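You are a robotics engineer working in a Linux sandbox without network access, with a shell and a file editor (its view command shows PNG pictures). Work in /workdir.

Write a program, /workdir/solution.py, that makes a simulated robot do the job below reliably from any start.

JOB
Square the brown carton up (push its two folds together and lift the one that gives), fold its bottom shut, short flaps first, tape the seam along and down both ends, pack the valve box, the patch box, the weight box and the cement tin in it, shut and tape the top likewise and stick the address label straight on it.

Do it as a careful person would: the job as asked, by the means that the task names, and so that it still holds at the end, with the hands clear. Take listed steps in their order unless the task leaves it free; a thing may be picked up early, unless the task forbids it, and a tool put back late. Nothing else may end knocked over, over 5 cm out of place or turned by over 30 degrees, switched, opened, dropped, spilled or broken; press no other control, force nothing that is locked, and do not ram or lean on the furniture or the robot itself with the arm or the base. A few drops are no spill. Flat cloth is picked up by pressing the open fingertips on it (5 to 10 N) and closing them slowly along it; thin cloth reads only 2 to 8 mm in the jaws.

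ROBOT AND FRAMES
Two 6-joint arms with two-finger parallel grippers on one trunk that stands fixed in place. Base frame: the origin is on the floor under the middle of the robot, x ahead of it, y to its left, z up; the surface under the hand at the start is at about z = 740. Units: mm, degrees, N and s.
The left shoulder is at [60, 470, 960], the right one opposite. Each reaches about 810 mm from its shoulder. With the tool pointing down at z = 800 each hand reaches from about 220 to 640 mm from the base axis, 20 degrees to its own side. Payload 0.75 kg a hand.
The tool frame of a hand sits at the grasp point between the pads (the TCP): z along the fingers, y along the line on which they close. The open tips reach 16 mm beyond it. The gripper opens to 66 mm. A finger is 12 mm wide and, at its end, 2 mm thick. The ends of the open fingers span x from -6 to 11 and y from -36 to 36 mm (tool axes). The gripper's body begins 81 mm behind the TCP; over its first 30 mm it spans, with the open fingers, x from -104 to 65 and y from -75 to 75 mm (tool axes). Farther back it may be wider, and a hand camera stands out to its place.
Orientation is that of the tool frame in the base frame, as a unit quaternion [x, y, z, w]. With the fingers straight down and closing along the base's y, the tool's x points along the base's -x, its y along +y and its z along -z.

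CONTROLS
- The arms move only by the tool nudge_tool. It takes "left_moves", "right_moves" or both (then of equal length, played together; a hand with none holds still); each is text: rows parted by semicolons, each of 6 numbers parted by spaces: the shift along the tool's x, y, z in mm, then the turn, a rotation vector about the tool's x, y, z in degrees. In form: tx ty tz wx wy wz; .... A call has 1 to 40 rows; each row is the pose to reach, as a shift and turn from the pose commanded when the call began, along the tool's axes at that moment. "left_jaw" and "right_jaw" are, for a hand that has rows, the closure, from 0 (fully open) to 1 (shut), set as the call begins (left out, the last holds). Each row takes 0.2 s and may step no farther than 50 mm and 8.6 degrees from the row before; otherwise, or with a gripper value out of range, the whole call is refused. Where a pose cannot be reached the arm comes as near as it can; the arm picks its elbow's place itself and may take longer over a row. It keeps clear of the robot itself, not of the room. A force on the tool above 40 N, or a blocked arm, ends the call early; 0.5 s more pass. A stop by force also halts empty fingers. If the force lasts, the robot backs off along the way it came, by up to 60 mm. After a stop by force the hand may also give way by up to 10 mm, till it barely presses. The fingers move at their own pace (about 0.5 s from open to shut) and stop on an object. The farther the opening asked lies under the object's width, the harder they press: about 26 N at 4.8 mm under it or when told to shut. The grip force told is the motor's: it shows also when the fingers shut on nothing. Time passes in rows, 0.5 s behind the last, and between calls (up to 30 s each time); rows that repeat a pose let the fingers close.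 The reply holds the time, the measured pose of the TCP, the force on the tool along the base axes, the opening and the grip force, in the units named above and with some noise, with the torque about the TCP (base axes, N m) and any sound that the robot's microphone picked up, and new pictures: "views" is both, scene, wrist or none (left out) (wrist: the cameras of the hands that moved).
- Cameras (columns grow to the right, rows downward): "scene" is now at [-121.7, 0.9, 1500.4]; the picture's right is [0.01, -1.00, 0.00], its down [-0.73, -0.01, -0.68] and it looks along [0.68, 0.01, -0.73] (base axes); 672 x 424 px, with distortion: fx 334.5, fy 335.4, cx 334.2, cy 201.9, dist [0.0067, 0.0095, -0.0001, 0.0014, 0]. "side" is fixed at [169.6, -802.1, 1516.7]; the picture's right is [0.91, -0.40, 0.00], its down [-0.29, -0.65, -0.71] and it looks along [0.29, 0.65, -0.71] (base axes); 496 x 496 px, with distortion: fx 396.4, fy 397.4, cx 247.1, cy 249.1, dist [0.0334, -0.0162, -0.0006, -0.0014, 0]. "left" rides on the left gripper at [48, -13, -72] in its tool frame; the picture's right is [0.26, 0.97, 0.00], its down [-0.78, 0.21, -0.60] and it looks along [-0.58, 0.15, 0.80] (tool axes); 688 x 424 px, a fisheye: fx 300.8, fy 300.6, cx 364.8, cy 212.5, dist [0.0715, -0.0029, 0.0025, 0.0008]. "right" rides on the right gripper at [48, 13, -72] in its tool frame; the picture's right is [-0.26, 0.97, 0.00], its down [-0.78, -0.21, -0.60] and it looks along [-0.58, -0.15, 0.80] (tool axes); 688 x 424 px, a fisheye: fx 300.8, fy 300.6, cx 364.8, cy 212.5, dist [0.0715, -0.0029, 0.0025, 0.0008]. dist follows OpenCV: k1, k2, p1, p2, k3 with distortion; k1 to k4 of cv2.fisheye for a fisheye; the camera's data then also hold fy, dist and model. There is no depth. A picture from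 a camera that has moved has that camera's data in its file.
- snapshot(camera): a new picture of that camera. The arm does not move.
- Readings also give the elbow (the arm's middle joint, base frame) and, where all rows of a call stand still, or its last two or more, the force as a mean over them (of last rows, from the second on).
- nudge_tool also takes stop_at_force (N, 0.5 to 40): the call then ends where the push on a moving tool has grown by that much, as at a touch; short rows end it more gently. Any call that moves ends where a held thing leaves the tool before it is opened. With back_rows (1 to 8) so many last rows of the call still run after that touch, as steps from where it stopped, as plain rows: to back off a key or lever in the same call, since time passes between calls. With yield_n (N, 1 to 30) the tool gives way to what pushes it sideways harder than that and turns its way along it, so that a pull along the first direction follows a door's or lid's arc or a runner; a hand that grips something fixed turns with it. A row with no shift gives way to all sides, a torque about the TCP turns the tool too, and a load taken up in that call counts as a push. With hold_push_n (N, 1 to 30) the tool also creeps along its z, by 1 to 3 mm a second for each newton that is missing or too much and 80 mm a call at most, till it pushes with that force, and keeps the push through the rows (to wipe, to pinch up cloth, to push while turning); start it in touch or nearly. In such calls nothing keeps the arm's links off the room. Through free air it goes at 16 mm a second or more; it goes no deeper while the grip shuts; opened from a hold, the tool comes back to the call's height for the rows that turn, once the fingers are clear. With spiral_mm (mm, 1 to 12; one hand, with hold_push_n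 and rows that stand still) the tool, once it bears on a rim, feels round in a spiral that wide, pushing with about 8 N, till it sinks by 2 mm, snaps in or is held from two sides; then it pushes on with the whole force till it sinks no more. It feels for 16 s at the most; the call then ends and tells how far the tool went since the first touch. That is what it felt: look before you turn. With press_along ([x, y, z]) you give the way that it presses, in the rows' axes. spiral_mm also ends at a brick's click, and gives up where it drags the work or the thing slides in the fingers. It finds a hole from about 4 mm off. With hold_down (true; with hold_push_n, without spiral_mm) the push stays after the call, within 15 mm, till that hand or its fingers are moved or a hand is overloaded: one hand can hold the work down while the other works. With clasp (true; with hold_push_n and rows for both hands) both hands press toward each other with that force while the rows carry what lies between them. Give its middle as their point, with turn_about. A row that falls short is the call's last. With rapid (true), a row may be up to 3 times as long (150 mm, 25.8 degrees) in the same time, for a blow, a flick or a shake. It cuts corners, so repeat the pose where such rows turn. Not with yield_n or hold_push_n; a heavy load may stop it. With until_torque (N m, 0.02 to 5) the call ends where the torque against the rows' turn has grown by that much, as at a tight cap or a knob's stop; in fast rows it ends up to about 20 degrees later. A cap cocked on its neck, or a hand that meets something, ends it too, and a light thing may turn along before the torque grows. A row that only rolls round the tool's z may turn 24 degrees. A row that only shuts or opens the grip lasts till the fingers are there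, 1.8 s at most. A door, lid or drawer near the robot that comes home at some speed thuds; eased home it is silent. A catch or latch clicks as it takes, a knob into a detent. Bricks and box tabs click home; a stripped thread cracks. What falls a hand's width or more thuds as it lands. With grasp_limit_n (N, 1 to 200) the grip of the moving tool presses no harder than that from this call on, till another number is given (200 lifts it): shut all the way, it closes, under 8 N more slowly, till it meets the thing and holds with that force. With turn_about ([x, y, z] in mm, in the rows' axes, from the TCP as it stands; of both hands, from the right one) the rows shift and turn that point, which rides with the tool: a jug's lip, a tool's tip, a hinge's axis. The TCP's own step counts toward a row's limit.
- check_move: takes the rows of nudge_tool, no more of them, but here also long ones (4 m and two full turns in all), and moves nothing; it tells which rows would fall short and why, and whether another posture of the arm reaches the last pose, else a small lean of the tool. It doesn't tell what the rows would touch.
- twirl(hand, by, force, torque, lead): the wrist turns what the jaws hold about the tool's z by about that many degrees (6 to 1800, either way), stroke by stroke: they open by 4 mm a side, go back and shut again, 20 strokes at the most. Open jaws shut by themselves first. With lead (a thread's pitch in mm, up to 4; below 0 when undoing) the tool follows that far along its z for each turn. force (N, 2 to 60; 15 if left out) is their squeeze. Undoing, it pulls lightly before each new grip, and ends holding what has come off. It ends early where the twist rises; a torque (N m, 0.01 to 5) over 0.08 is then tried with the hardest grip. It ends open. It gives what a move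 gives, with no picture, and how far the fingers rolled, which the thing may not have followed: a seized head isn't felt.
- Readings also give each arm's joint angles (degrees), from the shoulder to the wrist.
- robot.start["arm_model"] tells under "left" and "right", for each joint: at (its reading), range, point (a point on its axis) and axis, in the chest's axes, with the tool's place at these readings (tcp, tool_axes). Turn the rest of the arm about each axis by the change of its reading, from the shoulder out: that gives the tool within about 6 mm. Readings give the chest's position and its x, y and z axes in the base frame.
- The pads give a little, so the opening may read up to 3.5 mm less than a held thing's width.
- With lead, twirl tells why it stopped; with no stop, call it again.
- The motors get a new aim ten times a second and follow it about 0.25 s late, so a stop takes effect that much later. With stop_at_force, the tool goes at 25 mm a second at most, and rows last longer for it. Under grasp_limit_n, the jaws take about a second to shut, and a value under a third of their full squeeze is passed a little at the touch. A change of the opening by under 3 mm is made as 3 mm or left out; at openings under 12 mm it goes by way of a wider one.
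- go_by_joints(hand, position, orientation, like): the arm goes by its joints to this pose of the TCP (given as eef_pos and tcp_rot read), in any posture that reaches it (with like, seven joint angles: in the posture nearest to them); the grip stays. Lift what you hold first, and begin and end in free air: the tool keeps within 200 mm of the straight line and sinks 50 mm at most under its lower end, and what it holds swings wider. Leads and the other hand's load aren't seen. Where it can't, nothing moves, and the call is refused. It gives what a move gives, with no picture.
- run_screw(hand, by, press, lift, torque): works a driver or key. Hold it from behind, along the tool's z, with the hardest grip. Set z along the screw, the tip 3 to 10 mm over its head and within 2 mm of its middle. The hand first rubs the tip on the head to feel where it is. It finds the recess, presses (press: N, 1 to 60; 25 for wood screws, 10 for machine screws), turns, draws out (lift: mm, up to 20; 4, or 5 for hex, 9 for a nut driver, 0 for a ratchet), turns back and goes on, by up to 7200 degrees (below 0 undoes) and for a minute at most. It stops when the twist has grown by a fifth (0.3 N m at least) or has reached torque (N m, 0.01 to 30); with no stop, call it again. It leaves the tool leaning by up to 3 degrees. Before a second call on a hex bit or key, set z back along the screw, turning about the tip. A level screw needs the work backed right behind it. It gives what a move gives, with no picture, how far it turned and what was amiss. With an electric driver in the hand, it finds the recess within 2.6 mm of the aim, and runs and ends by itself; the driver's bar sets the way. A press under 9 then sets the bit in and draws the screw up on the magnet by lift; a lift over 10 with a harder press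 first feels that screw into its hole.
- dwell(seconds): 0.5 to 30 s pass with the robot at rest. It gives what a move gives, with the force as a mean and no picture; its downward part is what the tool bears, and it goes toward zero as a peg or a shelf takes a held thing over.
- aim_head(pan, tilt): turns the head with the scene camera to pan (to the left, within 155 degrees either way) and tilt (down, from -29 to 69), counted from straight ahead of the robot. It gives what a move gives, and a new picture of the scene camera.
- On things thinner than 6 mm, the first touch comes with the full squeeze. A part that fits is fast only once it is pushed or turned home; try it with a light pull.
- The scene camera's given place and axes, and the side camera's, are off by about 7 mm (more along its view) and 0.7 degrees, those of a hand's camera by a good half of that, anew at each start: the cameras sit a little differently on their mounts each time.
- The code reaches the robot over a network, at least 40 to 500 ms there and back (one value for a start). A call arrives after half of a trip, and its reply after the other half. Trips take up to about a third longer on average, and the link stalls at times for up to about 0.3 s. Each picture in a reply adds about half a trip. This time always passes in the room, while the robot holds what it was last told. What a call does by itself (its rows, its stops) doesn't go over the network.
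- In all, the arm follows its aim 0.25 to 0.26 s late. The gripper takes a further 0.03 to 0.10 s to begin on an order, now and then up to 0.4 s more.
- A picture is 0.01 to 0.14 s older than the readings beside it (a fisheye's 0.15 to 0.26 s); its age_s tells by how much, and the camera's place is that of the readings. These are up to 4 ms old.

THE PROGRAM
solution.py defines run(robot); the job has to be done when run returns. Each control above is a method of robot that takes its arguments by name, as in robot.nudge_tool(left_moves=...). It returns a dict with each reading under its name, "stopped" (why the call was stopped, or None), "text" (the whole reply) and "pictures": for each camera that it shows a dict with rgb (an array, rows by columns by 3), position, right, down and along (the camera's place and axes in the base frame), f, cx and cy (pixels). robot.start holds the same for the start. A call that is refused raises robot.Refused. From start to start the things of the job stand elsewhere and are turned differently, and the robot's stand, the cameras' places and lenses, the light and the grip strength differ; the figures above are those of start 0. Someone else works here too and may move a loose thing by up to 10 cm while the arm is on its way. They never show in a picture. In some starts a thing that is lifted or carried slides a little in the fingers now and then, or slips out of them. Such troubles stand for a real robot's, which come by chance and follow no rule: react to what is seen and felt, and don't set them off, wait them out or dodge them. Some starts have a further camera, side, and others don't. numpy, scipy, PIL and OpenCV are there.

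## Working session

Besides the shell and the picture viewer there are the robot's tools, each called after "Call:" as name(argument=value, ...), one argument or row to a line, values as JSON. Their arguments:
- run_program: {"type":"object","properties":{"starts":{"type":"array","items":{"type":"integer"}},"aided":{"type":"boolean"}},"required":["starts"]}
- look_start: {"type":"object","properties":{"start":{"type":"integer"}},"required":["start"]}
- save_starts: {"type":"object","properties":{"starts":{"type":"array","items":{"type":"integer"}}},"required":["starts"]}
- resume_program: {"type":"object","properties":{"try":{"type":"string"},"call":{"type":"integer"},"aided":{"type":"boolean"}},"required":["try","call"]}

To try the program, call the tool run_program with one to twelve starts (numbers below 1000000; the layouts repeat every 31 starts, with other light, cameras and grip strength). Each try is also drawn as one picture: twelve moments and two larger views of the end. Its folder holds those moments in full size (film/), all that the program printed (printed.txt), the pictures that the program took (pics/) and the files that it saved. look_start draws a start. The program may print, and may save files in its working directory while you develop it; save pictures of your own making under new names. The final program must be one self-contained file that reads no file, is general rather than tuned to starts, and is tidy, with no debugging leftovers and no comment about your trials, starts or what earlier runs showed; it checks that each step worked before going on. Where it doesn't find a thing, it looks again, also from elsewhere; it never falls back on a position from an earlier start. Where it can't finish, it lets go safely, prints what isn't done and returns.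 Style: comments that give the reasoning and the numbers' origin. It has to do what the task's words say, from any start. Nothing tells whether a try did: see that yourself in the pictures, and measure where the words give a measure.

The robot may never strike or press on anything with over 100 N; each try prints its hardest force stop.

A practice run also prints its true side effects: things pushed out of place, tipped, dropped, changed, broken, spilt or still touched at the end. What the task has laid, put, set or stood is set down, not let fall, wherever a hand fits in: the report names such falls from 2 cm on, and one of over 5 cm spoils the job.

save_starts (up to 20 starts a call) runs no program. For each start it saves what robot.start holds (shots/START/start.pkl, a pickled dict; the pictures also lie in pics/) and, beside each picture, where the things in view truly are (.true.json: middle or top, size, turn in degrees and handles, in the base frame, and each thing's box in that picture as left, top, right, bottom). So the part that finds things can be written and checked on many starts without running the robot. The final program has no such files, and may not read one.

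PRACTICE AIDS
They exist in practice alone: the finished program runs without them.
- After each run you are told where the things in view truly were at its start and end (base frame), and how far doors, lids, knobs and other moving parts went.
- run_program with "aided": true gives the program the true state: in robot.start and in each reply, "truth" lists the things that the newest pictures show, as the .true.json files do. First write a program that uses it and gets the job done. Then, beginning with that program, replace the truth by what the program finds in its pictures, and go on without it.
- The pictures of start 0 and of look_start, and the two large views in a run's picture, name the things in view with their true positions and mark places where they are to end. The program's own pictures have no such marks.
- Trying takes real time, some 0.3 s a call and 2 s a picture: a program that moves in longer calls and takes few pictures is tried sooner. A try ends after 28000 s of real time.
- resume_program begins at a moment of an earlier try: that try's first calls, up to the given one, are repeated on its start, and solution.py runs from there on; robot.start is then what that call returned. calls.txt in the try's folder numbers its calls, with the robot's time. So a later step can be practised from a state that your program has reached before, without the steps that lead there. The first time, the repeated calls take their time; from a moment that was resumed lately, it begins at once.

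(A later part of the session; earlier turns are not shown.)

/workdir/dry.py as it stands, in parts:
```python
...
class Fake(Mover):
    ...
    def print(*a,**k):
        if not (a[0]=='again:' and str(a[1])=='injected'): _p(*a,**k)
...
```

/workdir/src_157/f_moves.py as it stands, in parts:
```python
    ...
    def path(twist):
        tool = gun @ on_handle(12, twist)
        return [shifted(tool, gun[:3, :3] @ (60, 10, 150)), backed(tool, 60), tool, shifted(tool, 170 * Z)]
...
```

View /workdir/runs/157_start135/film.png

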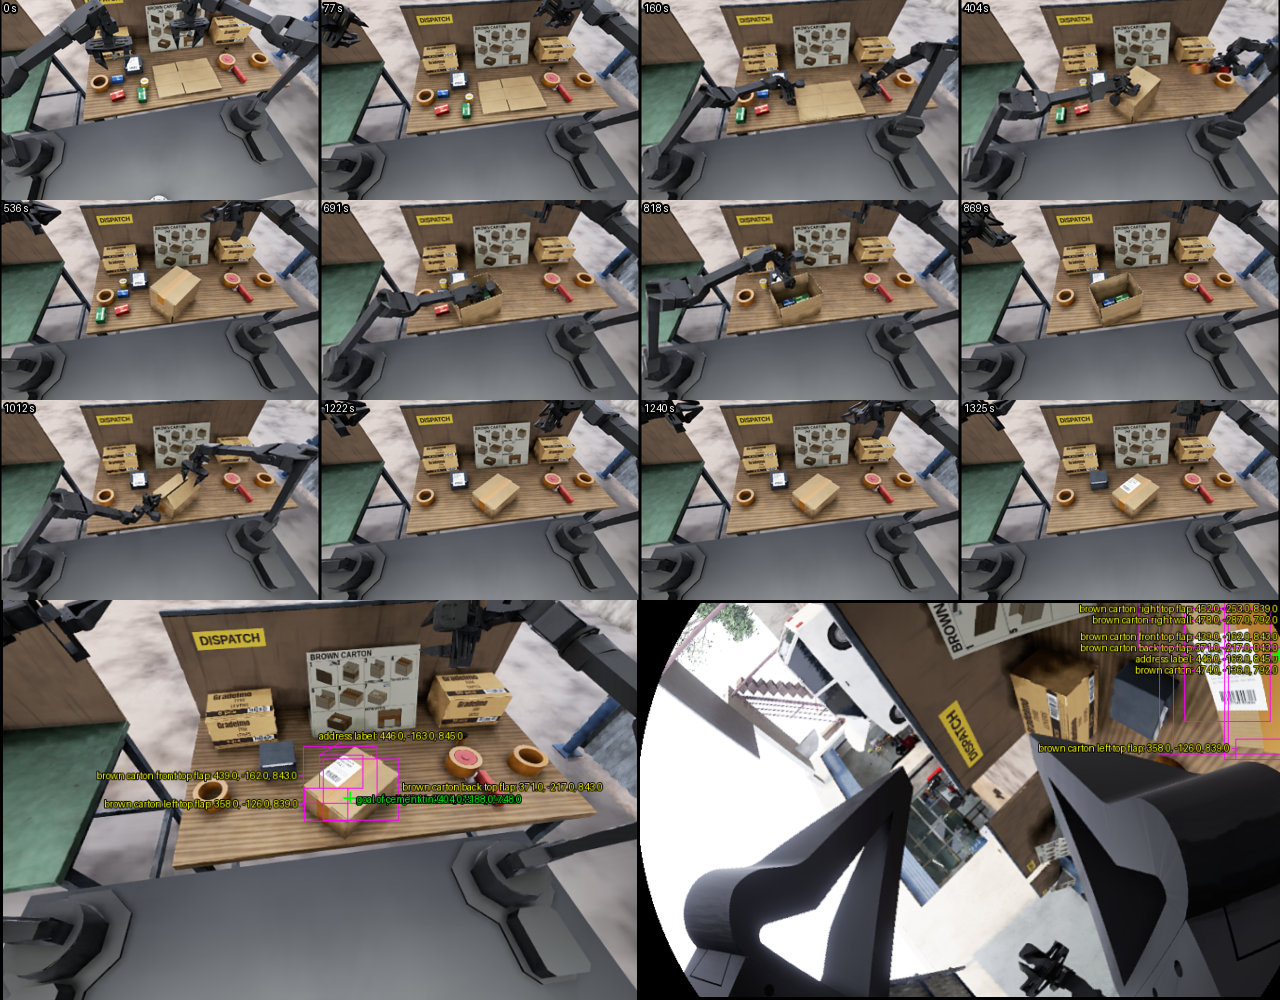

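Call:
run_program(
  starts=[139,140,141,142,143,144],
)

```text
start 139: the program ran to its end; ended at 1374 s after 617 calls; force stops 0; side effects: none; picture: runs/158_start139/film.png
truly, at the start (base frame, mm): brown carton middle [440.0, -165.0, 742.0], turned -90.0 degrees; valve box middle [332.0, 98.0, 761.0], turned 149.0 degrees; brown carton inside top [395.0, -165.0, 828.0], turned -90.0 degrees; patch box middle [349.0, 224.0, 756.0], turned -69.0 degrees; weight box middle [436.0, 134.0, 757.0], turned 83.0 degrees; cement tin middle [445.0, 50.0, 766.0], turned -90.0 degrees; address label middle [555.0, 80.0, 815.0], turned -90.0 degrees; brown carton front bottom flap middle [346.0, -165.0, 742.0], turned to 0.0 degrees (shut 90.0, open 0.0); brown carton left bottom flap middle [350.0, -130.0, 749.0], turned to 0.0 degrees (shut 90.0, open 0.0); brown carton back bottom flap middle [346.0, -335.0, 752.0], turned to 0.0 degrees (shut 90.0, open 0.0); brown carton left wall middle [440.0, -130.0, 749.0], turned to 2.0 degrees (shut 90.0, open 0.0); brown carton back wall middle [440.0, -335.0, 752.0], turned to 178.0 degrees (shut 90.0, open 0.0); brown carton right bottom flap middle [350.0, -370.0, 745.0], turned to -0.0 degrees (shut 90.0, open 0.0); brown carton right wall middle [440.0, -370.0, 745.0], turned to 2.0 degrees (shut 90.0, open 0.0); spare tape roll middle [470.0, 300.0, 764.0], turned -90.0 degrees; brown carton left top flap middle [530.0, -130.0, 749.0], turned to 0.0 degrees (shut 90.0, open 0.0)
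truly, at the end (base frame, mm): brown carton middle [467.0, -126.0, 792.0], turned -51.0 degrees; valve box middle [465.0, -203.0, 768.0], turned 125.0 degrees; brown carton inside top [400.0, -181.0, 748.0], turned -51.0 degrees; patch box middle [349.0, -183.0, 763.0], turned 132.0 degrees; weight box middle [410.0, -131.0, 764.0], turned 130.0 degrees; cement tin middle [406.0, -249.0, 773.0], turned -135.0 degrees; address label middle [437.0, -157.0, 845.0], turned -140.0 degrees; brown carton right top flap middle [451.0, -242.0, 839.0], turned to 90.0 degrees (shut 90.0, open 0.0); brown carton back top flap middle [368.0, -210.0, 843.0], turned to 90.1 degrees (shut 90.0, open 0.0); brown carton front top flap middle [434.0, -153.0, 843.0], turned to 90.3 degrees (shut 90.0, open 0.0); brown carton right wall middle [478.0, -276.0, 792.0], turned to 89.5 degrees (shut 90.0, open 0.0)
truly, parts that move: brown carton front bottom flap turns from 90 (shut) to 0 (open) degrees: 0 at the start, -1.5 to 90.3 on the way, 90 at the end; brown carton left bottom flap turns from 90 (shut) to 0 (open) degrees: 0 at the start, 0 to 114.8 on the way, 89.7 at the end; brown carton back bottom flap turns from 90 (shut) to 0 (open) degrees: 0 at the start, -1.9 to 90.3 on the way, 90 at the end; brown carton left wall turns from 90 (shut) to 0 (open) degrees: 2 at the start, 2 to 135 on the way, 89.5 at the end; brown carton back wall turns from 90 (shut) to 0 (open) degrees: 178 at the start, 45 to 178 on the way, 90.5 at the end; brown carton right bottom flap turns from 90 (shut) to 0 (open) degrees: -0 at the start, -0.1 to 118.9 on the way, 89.7 at the end; brown carton right wall turns from 90 (shut) to 0 (open) degrees: 2 at the start, 2 to 135 on the way, 89.5 at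 the end; brown carton left top flap turns from 90 (shut) to 0 (open) degrees: 0 at the start, 0 to 116.3 on the way, 90 at the end
Trying again, as the right hand has lost what it held.
Done: the carton is packed, taped and labelled.

start 140: the program ran to its end; ended at 1258 s after 621 calls; force stops 0; side effects: none; picture: runs/158_start140/film.png
truly, at the start (base frame, mm): brown carton middle [490.0, -165.0, 742.0], turned -90.0 degrees; valve box middle [415.0, 45.0, 761.0], turned -94.0 degrees; brown carton inside top [445.0, -165.0, 828.0], turned -90.0 degrees; patch box middle [386.0, 183.0, 756.0], turned -46.0 degrees; weight box middle [568.0, 193.0, 757.0], turned -43.0 degrees; cement tin middle [505.0, 10.0, 766.0], turned -160.0 degrees; address label middle [605.0, 80.0, 815.0], turned -90.0 degrees; brown carton back bottom flap middle [396.0, -335.0, 752.0], turned to 0.0 degrees (shut 90.0, open 0.0); brown carton front bottom flap middle [396.0, -165.0, 742.0], turned to 0.0 degrees (shut 90.0, open 0.0); brown carton back wall middle [490.0, -335.0, 752.0], turned to 178.0 degrees (shut 90.0, open 0.0); brown carton left bottom flap middle [400.0, -130.0, 749.0], turned to 0.0 degrees (shut 90.0, open 0.0); brown carton left wall middle [490.0, -130.0, 749.0], turned to 2.0 degrees (shut 90.0, open 0.0); brown carton back top flap middle [584.0, -335.0, 752.0], turned to 0.0 degrees (shut 90.0, open 0.0); brown carton front top flap middle [584.0, -165.0, 742.0], turned to 0.0 degrees (shut 90.0, open 0.0); brown carton left top flap middle [580.0, -130.0, 749.0], turned to 0.0 degrees (shut 90.0, open 0.0); spare tape roll middle [520.0, 300.0, 764.0], turned -90.0 degrees
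truly, at the end (base frame, mm): brown carton middle [485.0, -114.0, 792.0], turned -51.0 degrees; valve box middle [480.0, -186.0, 768.0], turned -51.0 degrees; brown carton inside top [417.0, -168.0, 748.0], turned -51.0 degrees; patch box middle [366.0, -169.0, 763.0], turned -49.0 degrees; weight box middle [424.0, -121.0, 764.0], turned -52.0 degrees; cement tin middle [420.0, -232.0, 773.0], turned -180.0 degrees; address label middle [452.0, -144.0, 845.0], turned -141.0 degrees; brown carton right top flap middle [467.0, -230.0, 839.0], turned to 90.0 degrees (shut 90.0, open 0.0); brown carton back top flap middle [384.0, -197.0, 843.0], turned to 90.1 degrees (shut 90.0, open 0.0); brown carton front top flap middle [451.0, -141.0, 843.0], turned to 90.3 degrees (shut 90.0, open 0.0); brown carton right wall middle [494.0, -264.0, 792.0], turned to 89.4 degrees (shut 90.0, open 0.0)
truly, parts that move: brown carton back bottom flap turns from 90 (shut) to 0 (open) degrees: 0 at the start, -0.4 to 90.3 on the way, 90 at the end; brown carton front bottom flap turns from 90 (shut) to 0 (open) degrees: 0 at the start, 0 to 90.3 on the way, 90 at the end; brown carton back wall turns from 90 (shut) to 0 (open) degrees: 178 at the start, 45.4 to 178 on the way, 90.6 at the end; brown carton left bottom flap turns from 90 (shut) to 0 (open) degrees: 0 at the start, 0 to 109.9 on the way, 89.7 at the end; brown carton left wall turns from 90 (shut) to 0 (open) degrees: 2 at the start, 2 to 134.6 on the way, 89.4 at the end; brown carton back top flap turns from 90 (shut) to 0 (open) degrees: 0 at the start, 0 to 90.3 on the way, 90.1 at the end; brown carton front top flap turns from 90 (shut) to 0 (open) degrees: 0 at the start, -1.3 to 90.3 on the way, 90.3 at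 the end; brown carton left top flap turns from 90 (shut) to 0 (open) degrees: 0 at the start, 0 to 114.9 on the way, 90 at the end
Done: the carton is packed, taped and labelled.

start 141: the program ran to its end; ended at 1326 s after 668 calls; force stops 1, the hardest at 54 N; side effects: none; picture: runs/158_start141/film.png
truly, at the start (base frame, mm): brown carton middle [390.0, -215.0, 742.0], turned -90.0 degrees; valve box middle [311.0, -38.0, 761.0], turned -73.0 degrees; brown carton inside top [345.0, -215.0, 828.0], turned -90.0 degrees; patch box middle [297.0, 122.0, 756.0], turned 122.0 degrees; weight box middle [468.0, 155.0, 757.0], turned -7.0 degrees; cement tin middle [388.0, -56.0, 766.0], turned -10.0 degrees; address label middle [505.0, 30.0, 815.0], turned -90.0 degrees; brown carton left wall middle [390.0, -180.0, 749.0], turned to 2.0 degrees (shut 90.0, open 0.0); brown carton back wall middle [390.0, -385.0, 752.0], turned to 178.0 degrees (shut 90.0, open 0.0); label feeder middle [531.0, 30.0, 777.0], turned -90.0 degrees; brown carton front bottom flap middle [296.0, -215.0, 742.0], turned to 0.0 degrees (shut 90.0, open 0.0); spare tape roll middle [420.0, 250.0, 764.0], turned -90.0 degrees; brown carton left bottom flap middle [300.0, -180.0, 749.0], turned to 0.0 degrees (shut 90.0, open 0.0); brown carton back bottom flap middle [296.0, -385.0, 752.0], turned to 0.0 degrees (shut 90.0, open 0.0); brown carton front top flap middle [484.0, -215.0, 742.0], turned to 0.0 degrees (shut 90.0, open 0.0); brown carton left top flap middle [480.0, -180.0, 749.0], turned to 0.0 degrees (shut 90.0, open 0.0)
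truly, at the end (base frame, mm): brown carton middle [469.0, -130.0, 792.0], turned -52.0 degrees; valve box middle [472.0, -206.0, 768.0], turned -54.0 degrees; brown carton inside top [401.0, -184.0, 748.0], turned -52.0 degrees; patch box middle [355.0, -178.0, 763.0], turned 129.0 degrees; weight box middle [408.0, -126.0, 764.0], turned -52.0 degrees; cement tin middle [402.0, -246.0, 773.0], turned -34.0 degrees; address label middle [443.0, -159.0, 845.0], turned -142.0 degrees; brown carton right top flap middle [449.0, -246.0, 839.0], turned to 90.0 degrees (shut 90.0, open 0.0); brown carton back top flap middle [367.0, -212.0, 843.0], turned to 90.1 degrees (shut 90.0, open 0.0); brown carton front top flap middle [435.0, -157.0, 843.0], turned to 90.3 degrees (shut 90.0, open 0.0); brown carton right wall middle [476.0, -280.0, 792.0], turned to 89.5 degrees (shut 90.0, open 0.0); brown carton left top flap middle [353.0, -122.0, 839.0], turned to 90.0 degrees (shut 90.0, open 0.0)
truly, parts that move: brown carton left wall turns from 90 (shut) to 0 (open) degrees: 2 at the start, 2 to 135 on the way, 89.5 at the end; brown carton back wall turns from 90 (shut) to 0 (open) degrees: 178 at the start, 45 to 178 on the way, 90.5 at the end; brown carton front bottom flap turns from 90 (shut) to 0 (open) degrees: 0 at the start, 0 to 90.3 on the way, 90 at the end; brown carton left bottom flap turns from 90 (shut) to 0 (open) degrees: 0 at the start, 0 to 107.6 on the way, 89.7 at the end; brown carton back bottom flap turns from 90 (shut) to 0 (open) degrees: 0 at the start, -0.6 to 90.3 on the way, 90 at the end; brown carton front top flap turns from 90 (shut) to 0 (open) degrees: 0 at the start, -1.7 to 90.3 on the way, 90.3 at the end; brown carton left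 top flap turns from 90 (shut) to 0 (open) degrees: 0 at the start, 0 to 113.3 on the way, 90 at the end; brown carton right bottom flap turns from 90 (shut) to 0 (open) degrees: -0 at the start, -0.1 to 120.2 on the way, 89.7 at the end
Trying again, as a move was stopped in row 1 (right hand): the force on the tool passed its limit at 54 N (the readings are from after the stop); the commanded pose is now the measured one.
Done: the carton is packed, taped and labelled.

start 142: the program ran to its end; ended at 1224 s after 634 calls; force stops 0; side effects: none; picture: runs/158_start142/film.png
truly, at the start (base frame, mm): brown carton middle [358.0, -160.0, 742.0], turned -87.0 degrees; valve box middle [441.0, 71.0, 761.0], turned -70.0 degrees; brown carton inside top [313.0, -162.0, 828.0], turned -87.0 degrees; patch box middle [327.0, 180.0, 756.0], turned -75.0 degrees; weight box middle [435.0, 179.0, 757.0], turned 173.0 degrees; cement tin middle [297.0, 71.0, 766.0], turned 60.0 degrees; address label middle [557.0, 34.0, 815.0], turned -84.0 degrees; brown carton left wall middle [356.0, -125.0, 749.0], turned to 2.0 degrees (shut 90.0, open 0.0); brown carton left top flap middle [446.0, -120.0, 749.0], turned to 0.0 degrees (shut 90.0, open 0.0); brown carton front top flap middle [451.0, -155.0, 742.0], turned to 0.0 degrees (shut 90.0, open 0.0); brown carton left bottom flap middle [266.0, -130.0, 749.0], turned to 0.0 degrees (shut 90.0, open 0.0); brown carton front bottom flap middle [264.0, -165.0, 742.0], turned to 0.0 degrees (shut 90.0, open 0.0); brown carton back wall middle [367.0, -329.0, 752.0], turned to 178.0 degrees (shut 90.0, open 0.0); brown carton back top flap middle [461.0, -324.0, 752.0], turned to 0.0 degrees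 (shut 90.0, open 0.0); brown carton back bottom flap middle [274.0, -335.0, 752.0], turned to 0.0 degrees (shut 90.0, open 0.0); brown carton right wall middle [369.0, -365.0, 745.0], turned to 2.0 degrees (shut 90.0, open 0.0)
truly, at the end (base frame, mm): brown carton middle [481.0, -120.0, 792.0], turned -53.0 degrees; valve box middle [474.0, -195.0, 768.0], turned -54.0 degrees; brown carton inside top [412.0, -173.0, 748.0], turned -53.0 degrees; patch box middle [358.0, -168.0, 763.0], turned -52.0 degrees; weight box middle [417.0, -121.0, 764.0], turned 127.0 degrees; cement tin middle [417.0, -244.0, 773.0], turned 88.0 degrees; address label middle [446.0, -147.0, 845.0], turned -142.0 degrees; brown carton right top flap middle [460.0, -238.0, 839.0], turned to 90.0 degrees (shut 90.0, open 0.0); brown carton back top flap middle [380.0, -203.0, 843.0], turned to 90.1 degrees (shut 90.0, open 0.0); brown carton front top flap middle [446.0, -146.0, 843.0], turned to 90.3 degrees (shut 90.0, open 0.0); brown carton right wall middle [487.0, -272.0, 792.0], turned to 88.4 degrees (shut 90.0, open 0.0)
truly, parts that move: brown carton left wall turns from 90 (shut) to 0 (open) degrees: 2 at the start, 2 to 132.8 on the way, 88.4 at the end; brown carton left top flap turns from 90 (shut) to 0 (open) degrees: 0 at the start, 0 to 114.4 on the way, 90 at the end; brown carton front top flap turns from 90 (shut) to 0 (open) degrees: 0 at the start, -1.6 to 90.3 on the way, 90.3 at the end; brown carton left bottom flap turns from 90 (shut) to 0 (open) degrees: 0 at the start, 0 to 114.4 on the way, 89.7 at the end; brown carton front bottom flap turns from 90 (shut) to 0 (open) degrees: 0 at the start, -1.2 to 90.3 on the way, 90 at the end; brown carton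 back wall turns from 90 (shut) to 0 (open) degrees: 178 at the start, 47.2 to 178 on the way, 91.6 at the end; brown carton back top flap turns from 90 (shut) to 0 (open) degrees: 0 at the start, 0 to 90.3 on the way, 90.1 at the end; brown carton back bottom flap turns from 90 (shut) to 0 (open) degrees: 0 at the start, -1.5 to 90.3 on the way, 90 at the end
Done: the carton is packed, taped and labelled.

start 143: the program ran to its end; ended at 1196 s after 613 calls; force stops 0; side effects: none; picture: runs/158_start143/film.png
truly, at the start (base frame, mm): brown carton middle [383.0, -177.0, 742.0], turned -85.0 degrees; valve box middle [310.0, 129.0, 761.0], turned -22.0 degrees; brown carton inside top [339.0, -181.0, 828.0], turned -85.0 degrees; patch box middle [327.0, 247.0, 756.0], turned 3.0 degrees; weight box middle [453.0, 143.0, 757.0], turned -133.0 degrees; cement tin middle [399.0, 9.0, 766.0], turned 175.0 degrees; address label middle [576.0, 36.0, 815.0], turned -118.0 degrees; brown carton left bottom flap middle [291.0, -150.0, 749.0], turned to 0.0 degrees (shut 90.0, open 0.0); brown carton left wall middle [380.0, -142.0, 749.0], turned to 2.0 degrees (shut 90.0, open 0.0); brown carton front bottom flap middle [290.0, -185.0, 742.0], turned to 0.0 degrees (shut 90.0, open 0.0); brown carton left top flap middle [470.0, -135.0, 749.0], turned to 0.0 degrees (shut 90.0, open 0.0); spare tape roll middle [470.0, 300.0, 764.0], turned -90.0 degrees; brown carton front top flap middle [477.0, -169.0, 742.0], turned to 0.0 degrees (shut 90.0, open 0.0); label feeder middle [599.0, 24.0, 777.0], turned -118.0 degrees; brown carton back bottom flap middle [304.0, -355.0, 752.0], turned to 0.0 degrees (shut 90.0, open 0.0); brown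 carton back wall middle [398.0, -346.0, 752.0], turned to 178.0 degrees (shut 90.0, open 0.0)
truly, at the end (base frame, mm): brown carton middle [469.0, -127.0, 792.0], turned -52.0 degrees; valve box middle [475.0, -205.0, 768.0], turned 123.0 degrees; brown carton inside top [401.0, -180.0, 748.0], turned -52.0 degrees; patch box middle [349.0, -176.0, 763.0], turned -49.0 degrees; weight box middle [414.0, -133.0, 764.0], turned 129.0 degrees; cement tin middle [409.0, -247.0, 773.0], turned -155.0 degrees; address label middle [436.0, -160.0, 845.0], turned -143.0 degrees; brown carton right top flap middle [449.0, -245.0, 839.0], turned to 90.0 degrees (shut 90.0, open 0.0); brown carton back top flap middle [369.0, -210.0, 843.0], turned to 90.1 degrees (shut 90.0, open 0.0); brown carton front top flap middle [435.0, -153.0, 843.0], turned to 90.3 degrees (shut 90.0, open 0.0); brown carton right wall middle [476.0, -278.0, 792.0], turned to 88.5 degrees (shut 90.0, open 0.0)
truly, parts that move: brown carton left bottom flap turns from 90 (shut) to 0 (open) degrees: 0 at the start, 0 to 113 on the way, 89.7 at the end; brown carton left wall turns from 90 (shut) to 0 (open) degrees: 2 at the start, 2 to 133.8 on the way, 88.5 at the end; brown carton front bottom flap turns from 90 (shut) to 0 (open) degrees: 0 at the start, -1.5 to 90.3 on the way, 90 at the end; brown carton left top flap turns from 90 (shut) to 0 (open) degrees: 0 at the start, 0 to 115.3 on the way, 90 at the end; brown carton front top flap turns from 90 (shut) to 0 (open) degrees: 0 at the start, -1.4 to 90.3 on the way, 90.3 at the end; brown carton back bottom flap turns from 90 (shut) to 0 (open) degrees: 0 at the start, -1.5 to 90.3 on the way, 90 at the end; brown carton back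 wall turns from 90 (shut) to 0 (open) degrees: 178 at the start, 46.2 to 178 on the way, 91.5 at the end; brown carton back top flap turns from 90 (shut) to 0 (open) degrees: 0 at the start, 0 to 90.3 on the way, 90.1 at the end
Trying again, as the cement tin isn't in the jaws.
Done: the carton is packed, taped and labelled.

start 144: the program ran to its end; ended at 1211 s after 615 calls; force stops 0; side effects: none; picture: runs/158_start144/film.png
truly, at the start (base frame, mm): brown carton middle [396.0, -129.0, 742.0], turned -98.0 degrees; valve box middle [470.0, 227.0, 761.0], turned 78.0 degrees; brown carton inside top [352.0, -123.0, 828.0], turned -98.0 degrees; patch box middle [335.0, 97.0, 756.0], turned -9.0 degrees; weight box middle [341.0, 291.0, 757.0], turned -93.0 degrees; cement tin middle [437.0, 81.0, 766.0], turned -34.0 degrees; address label middle [582.0, 108.0, 815.0], turned -111.0 degrees; brown carton left wall middle [401.0, -94.0, 749.0], turned to 2.0 degrees (shut 90.0, open 0.0); brown carton back wall middle [373.0, -297.0, 752.0], turned to 178.0 degrees (shut 90.0, open 0.0); brown carton front bottom flap middle [303.0, -116.0, 742.0], turned to 0.0 degrees (shut 90.0, open 0.0); brown carton left bottom flap middle [312.0, -82.0, 749.0], turned to 0.0 degrees (shut 90.0, open 0.0); brown carton back bottom flap middle [280.0, -284.0, 752.0], turned to 0.0 degrees (shut 90.0, open 0.0); brown carton front top flap middle [489.0, -142.0, 742.0], turned to 0.0 degrees (shut 90.0, open 0.0); brown carton left top flap middle [490.0, -106.0, 749.0], turned to 0.0 degrees (shut 90.0, open 0.0); brown carton back top flap middle [466.0, -310.0, 752.0], turned to 0.0 degrees (shut 90.0, open 0.0); spare tape roll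 middle [470.0, 350.0, 764.0], turned -90.0 degrees
truly, at the end (base frame, mm): brown carton middle [468.0, -138.0, 792.0], turned -52.0 degrees; valve box middle [476.0, -208.0, 768.0], turned 120.0 degrees; brown carton inside top [400.0, -191.0, 748.0], turned -52.0 degrees; patch box middle [352.0, -189.0, 763.0], turned -49.0 degrees; weight box middle [411.0, -132.0, 764.0], turned 128.0 degrees; cement tin middle [404.0, -250.0, 773.0], turned -84.0 degrees; address label middle [439.0, -170.0, 845.0], turned -143.0 degrees; brown carton right top flap middle [448.0, -254.0, 839.0], turned to 90.0 degrees (shut 90.0, open 0.0); brown carton back top flap middle [366.0, -219.0, 843.0], turned to 90.1 degrees (shut 90.0, open 0.0); brown carton front top flap middle [434.0, -164.0, 843.0], turned to 90.3 degrees (shut 90.0, open 0.0); brown carton right wall middle [475.0, -288.0, 792.0], turned to 89.3 degrees (shut 90.0, open 0.0); brown carton left top flap middle [352.0, -129.0, 839.0], turned to 90.0 degrees (shut 90.0, open 0.0)
truly, parts that move: brown carton left wall turns from 90 (shut) to 0 (open) degrees: 2 at the start, 2 to 134.9 on the way, 89.3 at the end; brown carton back wall turns from 90 (shut) to 0 (open) degrees: 178 at the start, 45.1 to 178 on the way, 90.7 at the end; brown carton front bottom flap turns from 90 (shut) to 0 (open) degrees: 0 at the start, -1.1 to 90.3 on the way, 90 at the end; brown carton left bottom flap turns from 90 (shut) to 0 (open) degrees: 0 at the start, 0 to 119.5 on the way, 89.7 at the end; brown carton back bottom flap turns from 90 (shut) to 0 (open) degrees: 0 at the start, -1.7 to 90.3 on the way, 90 at the end; brown carton front top flap turns from 90 (shut) to 0 (open) degrees: 0 at the start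, -1.5 to 90.3 on the way, 90.3 at the end; brown carton left top flap turns from 90 (shut) to 0 (open) degrees: 0 at the start, 0 to 116.1 on the way, 90 at the end; brown carton back top flap turns from 90 (shut) to 0 (open) degrees: 0 at the start, 0 to 90.3 on the way, 90.1 at the end
Done: the carton is packed, taped and labelled.
```

```bash
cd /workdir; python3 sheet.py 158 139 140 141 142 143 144
```

```text
(no output)
```

View /workdir/v/a.png

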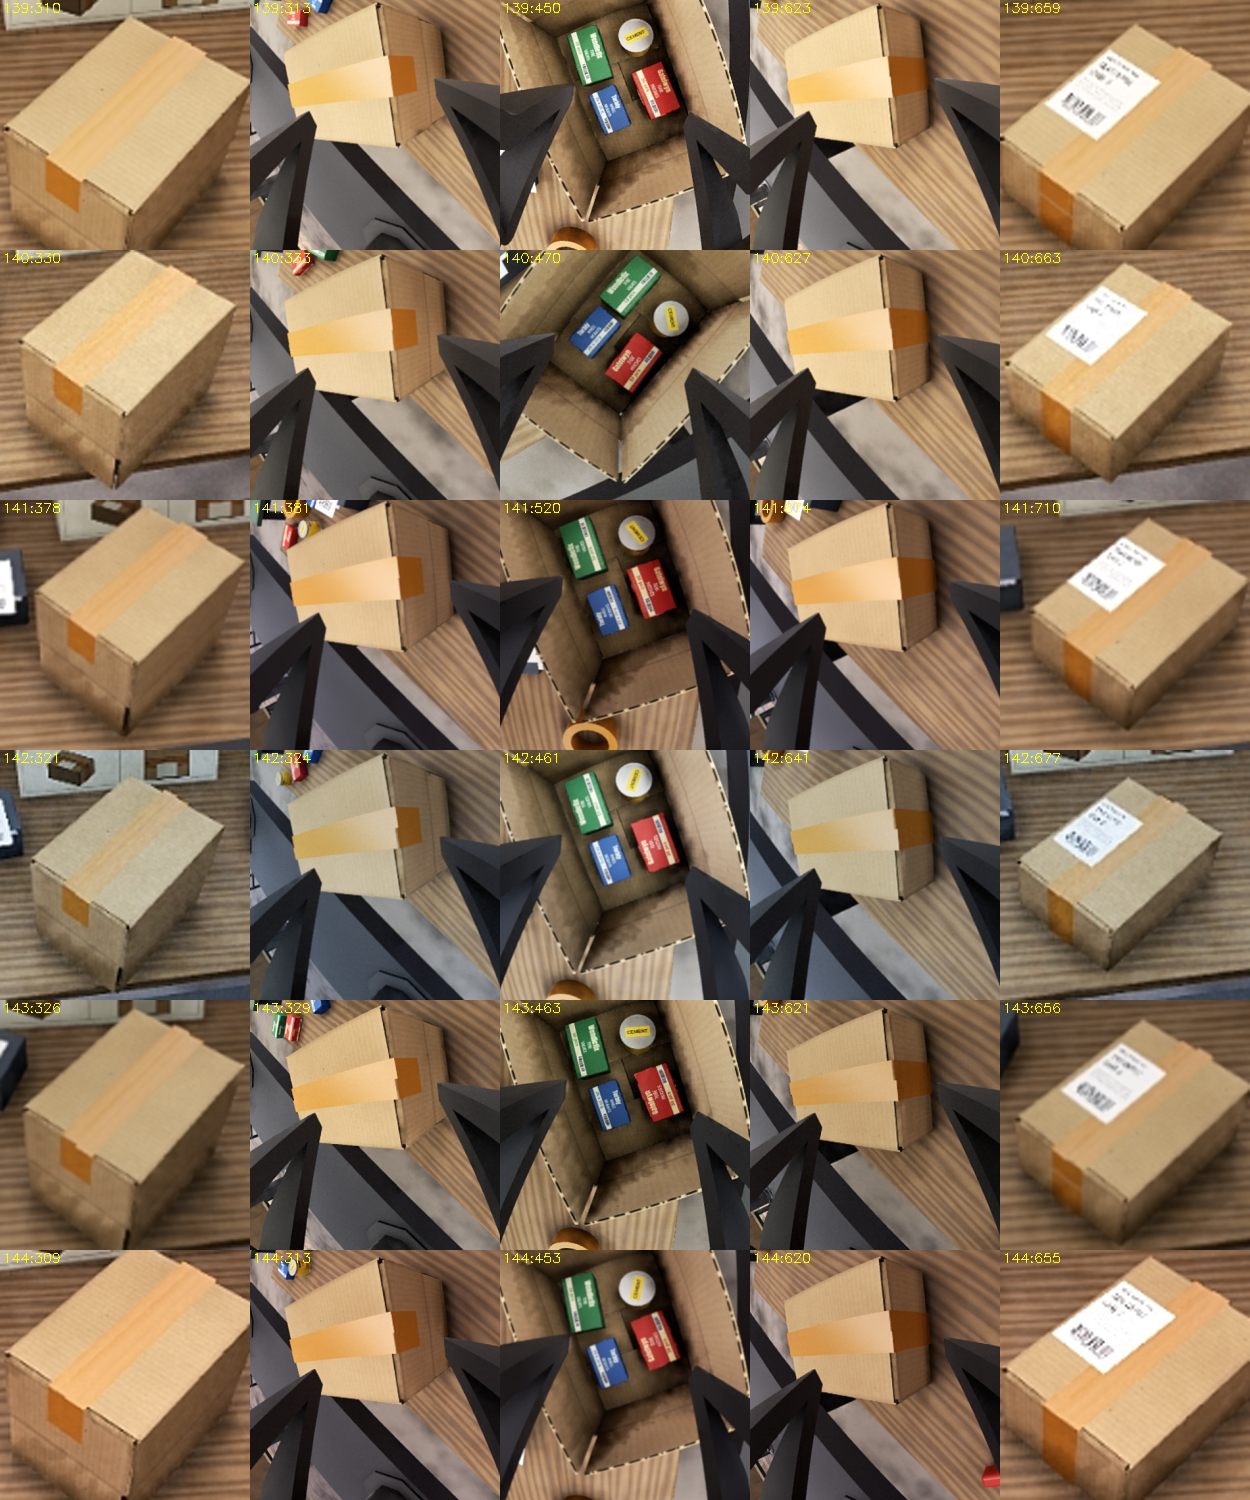

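```bash
cd /workdir; for s in 158_start139 158_start141 157_start135; do echo $s; python3 - <<EOF
import glob,os
P=sorted(glob.glob('runs/$s/pics/*.png'),key=lambda f:int(os.path.basename(f).split('_')[0]))
print(' '.join(os.path.basename(f)[:-4].replace('_scene','s').replace('_left','L').replace('_right','R') for f in P if 'side' not in f))
EOF
done; grep -v "nudge_tool$\|snapshot$\|go_by_joints$\|dwell$\|aim_head$" runs/158_start141/calls.txt | head; cat mont.py
```

```text
158_start139
000s 000L 000R 005L 006R 008L 009R 010s 011s 012s 013s 014s 015s 016s 017s 019L 020R 023L 024R 026L 027R 030L 031R 034L 035R 037L 038R 042s 043s 045s 047s 049s 051s 053s 057L 080L 100s 109s 145s 156s 168s 171s 183s 220s 224R 227R 237R 240R 244R 257R 278R 292R 306s 309s 310s 313R 316s 333s 348s 351s 356L 374s 377s 380L 398s 401L 404s 407L 424s 427s 430L 447s 450L 453s 468s 482s 517s 521R 524R 533R 536R 540R 553R 572R 590R 601s 604R 615s 619s 620s 623R 626s 628s 631L 644R 658s 659s
158_start141
000s 000L 000R 004L 005R 008L 009R 010s 011s 012s 013s 014s 015s 016s 017s 019L 020R 023L 024R 026L 027R 030L 031R 033L 035R 037L 038R 042s 043s 045s 047s 049s 051s 053s 057L 078L 098L 118s 127s 140s 149s 158s 168s 178s 188s 221s 234s 237s 249s 286s 290R 293R 303R 306R 310R 323R 343R 361R 374s 377s 378s 381R 384s 400s 415s 418s 423L 440s 443s 446L 463s 466L 469s 472L 489s 492s 495L 497s 500L 517s 520L 523s 538s 548s 581s 585R 588R 597R 600R 604R 617R 637R 653R 667s 670s 671s 674R 677s 679s 682L 695R 709s 710s
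157_start135
000s 000L 000R 004L 005R 008L 009R 010s 011s 012s 013s 014s 015s 016s 017s 019L 020R 023L 024R 026L 027R 030L 031R 033L 035R 037L 038R 042s 043s 045s 047s 049s 051s 053s 057L 078L 098s 106s 142s 155s 158s 170s 208s 212R 215R 225R 228R 232R 247R 268R 282R 296s 299s 300s 303R 306s 323s 338s 341s 356s 359L 380s 383s 386L 404s 407L 410s 413L 422s 425L 428L 446s 449s 452L 469s 472L 475s 490s 504s 539s 543R 546R 555R 558R 562R 574R 590R 605R 615s 618R 629s 633s 634s 637R 640s 642s 645L 658R 672s 673s
import sys,cv2,numpy as np
# usage: mont.py out cols scale files...
out,cols,sc=sys.argv[1],int(sys.argv[2]),float(sys.argv[3])
ims=[]
for f in sys.argv[4:]:
    crop=None
    if ':' in f: f,c=f.split(':'); crop=[int(v) for v in c.split(',')]
    im=cv2.imread(f)
    if crop: im=im[crop[1]:crop[3],crop[0]:crop[2]]
    im=cv2.resize(im,None,fx=sc,fy=sc,interpolation=cv2.INTER_CUBIC if sc>1 else cv2.INTER_AREA)
    cv2.putText(im,f.split('/')[-1][:-4],(2,12),0,0.45,(0,255,255),1); ims.append(im)
h=max(i.shape[0] for i in ims); w=max(i.shape[1] for i in ims)
ims=[cv2.copyMakeBorder(i,0,h-i.shape[0],0,w-i.shape[1],0) for i in ims]
while len(ims)%cols: ims.append(np.zeros((h,w,3),np.uint8))
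cv2.imwrite(out,np.vstack([np.hstack(ims[k:k+cols]) for k in range(0,len(ims),cols)]))
```

View /workdir/runs/158_start139/film.png

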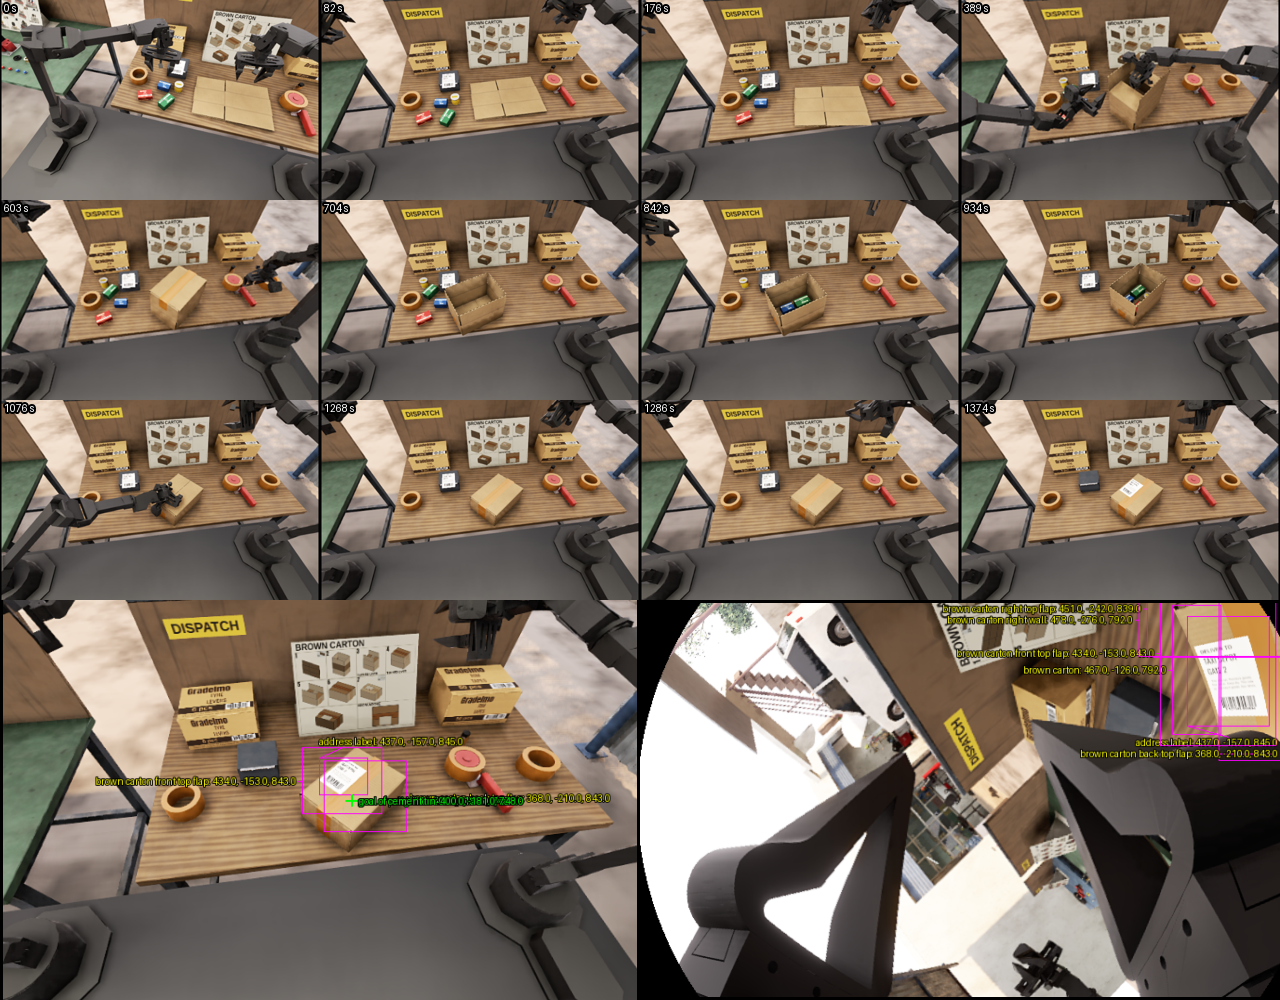

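View /workdir/runs/158_start141/film.png

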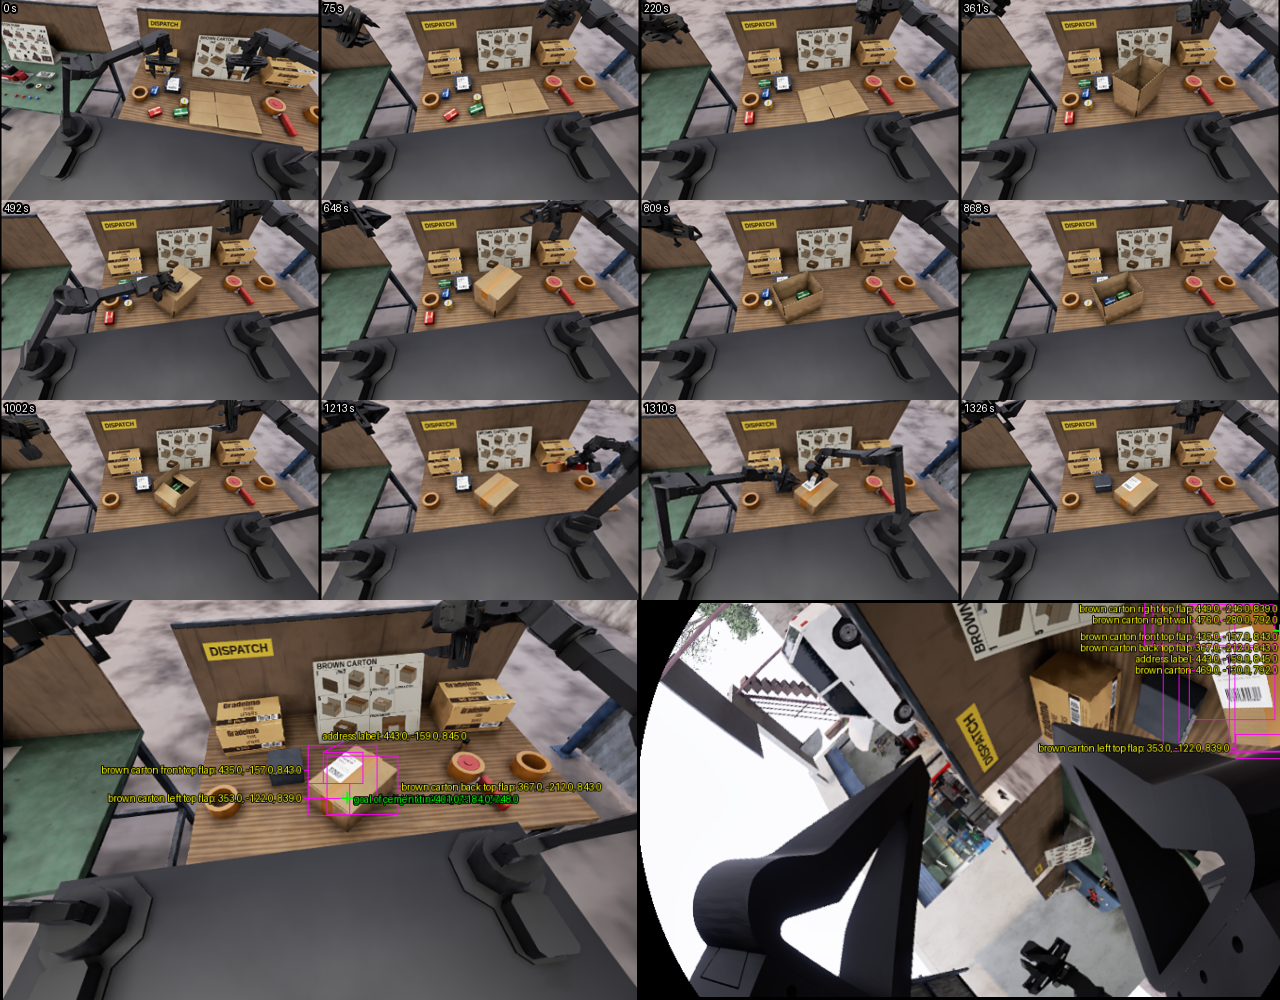

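```bash
cd /workdir; A=runs/158_start141/pics; python3 mont.py v/b.png 3 1.3 $A/118_scene.png:180,100,520,300 $A/127_scene.png:180,100,520,300 $A/140_scene.png:180,100,520,300 $A/149_scene.png:180,100,520,300 $A/158_scene.png:180,100,520,300 $A/168_scene.png:180,100,520,300 $A/178_scene.png:180,100,520,300 $A/188_scene.png:180,100,520,300 $A/221_scene.png:180,100,520,300 runs/158_start139/pics/601_scene.png:280,100,620,300 runs/157_start135/pics/615_scene.png:280,100,620,300; sed -n '118,190p' runs/158_start141/calls.txt | awk '{printf "%s:%s:%s ", $1,$2,substr($4,1,3)}'; sed -n '/def see_flat/,/def note_standing/p' src/g_job.py | sed -n '/def slide_flat\|def drag\|def place_flat/,$p' | head -120
```

```text
118:191.8:go_ 119:192.8:nud 120:193.6:go_ 121:195.8:nud 122:195.9:sna 123:198.9:nud 124:200.5:nud 125:201.3:nud 126:202.1:nud 127:203.3:nud 128:204.7:nud 129:207.4:nud 130:207.6:sna 131:210.9:nud 132:212.5:nud 133:213.3:nud 134:214.2:nud 135:215.6:nud 136:217.0:nud 137:219.6:nud 138:219.7:sna 139:223.1:nud 140:224.7:nud 141:225.5:nud 142:226.3:nud 143:227.1:nud 144:228.5:nud 145:230.1:nud 146:232.9:nud 147:233.1:sna 148:236.6:nud 149:238.3:nud 150:239.1:nud 151:239.9:nud 152:240.7:nud 153:242.1:nud 154:243.5:nud 155:246.6:nud 156:246.6:sna 157:250.0:nud 158:251.6:nud 159:252.4:nud 160:253.3:nud 161:254.3:nud 162:255.5:nud 163:256.9:nud 164:259.8:nud 165:259.9:sna 166:264.6:nud 167:268.1:nud 168:269.1:nud 169:270.1:nud 170:271.4:nud 171:272.1:nud 172:272.9:nud 173:273.8:nud 174:274.6:nud 175:275.4:nud 176:276.4:nud 177:277.4:nud 178:278.4:nud 179:279.4:nud 180:280.4:nud 181:281.4:nud 182:282.4:nud 183:283.4:nud 184:284.4:nud 185:287.1:nud 186:291.1:nud 187:293.7:nud 188:297.3:nud 189:300.4:nud 190:305.4:nud     def slide_flat(self):
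        """Presses on the flat carton and drags it to the chosen spot: the pads hold it better than the bench does."""
        bot, around = self.bot, FIXED + tuple(SIZES)
        bot.clear_off(L)
        for drags in range(12):
            bot.clear_off(R)
            self.see_flat(bot.see(), (*self.flat[:2, 3], yaw_of(self.flat)), (110, 110), 24)
            far, turn = gap(self.flat, self.squaring_spot)
            log("margin", self.squaring_margin(self.flat, around), far, turn)  # dev
            if far < 25 + 5 * drags and turn < 6 + drags and self.squaring_margin(self.flat, around) > 8 - drags:
                return
            point, shift, frames = self.next_drag(self.flat, around)
            bot.travel(R, [on_flat(point, 60), on_flat(point, -7), on_flat(point + shift, -7)])
            bot.move({R: on_flat(point, 2)}, mm=12, jaws={R: 0})
            # 6 mm of give in the arm presses with about 14 N, and then the hand trails by 4 mm.
            bot.press({R: -3 * Z}, {R: 5})
            bot.shift({R: shift + 4 * unit(shift)}, mm=12, rest=1)
            bot.shift({R: 70 * Z}, mm=20)
            self.flat = frames[-1]
        raise Trouble("the flat carton won't slide")

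    def pry_open(self):
        """Pushes the folds together and carries the right one up, till the walls stand. Returns the flat carton's frame."""
        bot, left, right = self.bot, self.bot.arm[L], self.bot.arm[R]
        paths = squaring_paths(self.flat)
        for hand in (L, R):
            bot.travel(hand, paths[hand])
        bot.move({hand: shifted(paths[hand][1], 18 * Z) for hand in (L, R)}, jaws={L: OPEN, R: OPEN})
        bot.settle(L, R)
        # Both hands feel for the bench. The left stays pressed on it, as a stop. The right fold is 4 mm above it.
        bot.shift({L: -18 * Z, R: -18 * Z}, mm=6)
        bot.press({L: -2.5 * Z, R: -2 * Z}, {L: 5.5, R: 3})
        rep("touch")  # dev
        if max(at(arm.pose, TIP * Z)[2] for arm in (left, right)) > TABLE + 11:
            raise Trouble("a hand has come down on the flat carton")
        height = right.pose[2, 3] + 4
        bot.move({R: pose((*right.aim[:2, 3], height), right.aim[:3, :3])})
        bot.settle(R)
        # With less than about 24 N the carton tips up without opening.
        push = self.flat[:3, 1]
        for _ in range(16):
            bot.shift({R: 5 * push + np.clip(height - right.pose[2, 3], -2, 2) * Z}, mm=3)
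            if right.lag(push) > 19 or right.force @ push < -28:
                break
        else:
            raise Trouble("the flat carton gives no hold")
        log("push", "lag %.1f" % right.lag(push), "z %.1f" % (right.pose[2, 3] - height), right.force, left.force)  # dev
        bot.shift({R: 45 * Z + 3 * push}, mm=5)
        kt("lifted"); rep("", [R])  # dev
        flat = self.flat @ pose((0, at(inv(self.flat) @ left.pose, TIP * Z)[1], 0))
        bot.move({R: [raising(flat, angle) for angle in (22, 30, 40, 48)]}, mm=6, deg=3)
        kt("48"); rep("", [R])  # dev
        # The left hand leans back, out of the rising wall's way.
        bot.move({L: at_left_fold(flat, -3, 2, 50), R: raising(flat, 56)}, mm=5, deg=3)
        bot.send({R: [raising(flat, angle) for angle in range(58, 87, 2)]})
        kt("86"); rep("", [R])  # dev
        bot.move({L: [shifted(left.aim, 40 * Z), shearing(flat @ pose(-120 * Y), 90)[L]]}, mm=10, deg=3)
        return flat

    def bend(self, base, start, end):
        """Bends the walls from the angle start to end, and holds them while the creases set."""
        bot, home, back = self.bot, lying_spot(self.flat), end < 90
        path = [shearing(blend(base, home, s), start + s * (end - start), 0, back) for s in np.linspace(0, 1, 20)]
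        bot.move({hand: [step[hand] for step in path] for hand in (L, R)}, mm=10)
        kt("bent %d" % end); rep()  # dev
        bot.call("dwell", seconds=15)
        path = [shearing(home, angle, out, back) for angle, out in ((end, 0), ((end + 90) / 2, 3), (90, 10), (90, 40))]
        bot.move({hand: [step[hand] for step in path] + [shifted(path[-1][hand], 50 * Z)] for hand in (L, R)}, mm=10)

    def fit_lying(self, view, skews):
        home = lying_spot(self.flat)
        guesses = [(*at(home, (0, HALF_SHORT * sin(skew), 0))[:2], yaw_of(home), skew) for skew in skews]
        return locate(view, lying_model, guesses, *(((90, 90), 30) if self.again else ((36, 60), 9)), (8, 8, 3, 8))

    def see_lying(self, skews):
        """Returns the frame under the lying carton, and by how much its walls lean."""
        self.bot.clear_off(L, R)
        x, support = self.fit_lying(self.bot.see(), skews)
        log("lying", x, "%.2f" % support, carton_words())  # dev
        if support < 0.4:
            raise Trouble("the opened carton isn't seen")
        self.top = lying_frame(x)
        wide = 125 + abs(HALF_SHORT * sin(x[3]))
        self.room.solids["carton"] = [Solid(level(*x[:3]), (-140, -wide, 0), (140, wide, 180))]
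        return level(*x[:3]) @ pose(-HALF_SHORT * sin(x[3]) * Y), x[3]

    def square_up(self):
        """The creases keep about 0.7 of a bend that is held, more or less by the card; so bend, look and bend again."""
        bot, end = self.bot, 126
        if not self.opened:
            self.slide_flat()
            self.flat, self.opened = self.pry_open(), True
            self.room.solids["carton"] = [Solid(lying_spot(self.flat), (-150, -150, 0), (150, 150, 180))]
            self.bend(self.flat @ pose(-120 * Y), 90, end)
        for _ in range(5):
            base, skew = self.see_lying((-30, -15, 0, 15))
            # Friction in the creases holds the walls anywhere within some degrees; that is put right once it stands.
            if -5 < skew < 10:
                return
            end = min(140, max(end, 110) - 0.8 * skew) if skew < 0 else 75
            path = [shearing(base, 90 + skew, out, skew > 0) for out in (40, 0)]
            for hand in (L, R):
                bot.travel(hand, [shifted(path[0][hand], 50 * Z), path[0][hand], shearing(lying_spot(self.flat), end, 0, skew > 0)[hand]])
            bot.move({hand: [step[hand] for step in path] for hand in (L, R)}, mm=15, jaws={L: OPEN, R: OPEN})
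            self.bend(base, 90 + skew, end)
        raise Trouble("the carton won't stay square")

    def stands(self):
        self.bot.clear_off(L, R)
        view = self.bot.see()
        standing, lying = self.fit_standing(view, self.taping_spot, [UPRIGHT], 2)[1], self.fit_lying(view, [0])[1]
        log("stands %.2f lies %.2f" % (standing, lying))  # dev
        return standing > lying

    def stand_up(self):
        if not (self.again and self.stands()):
            if self.again:
                self.square_up()
            self.tip_up()
            if not self.stands():
```

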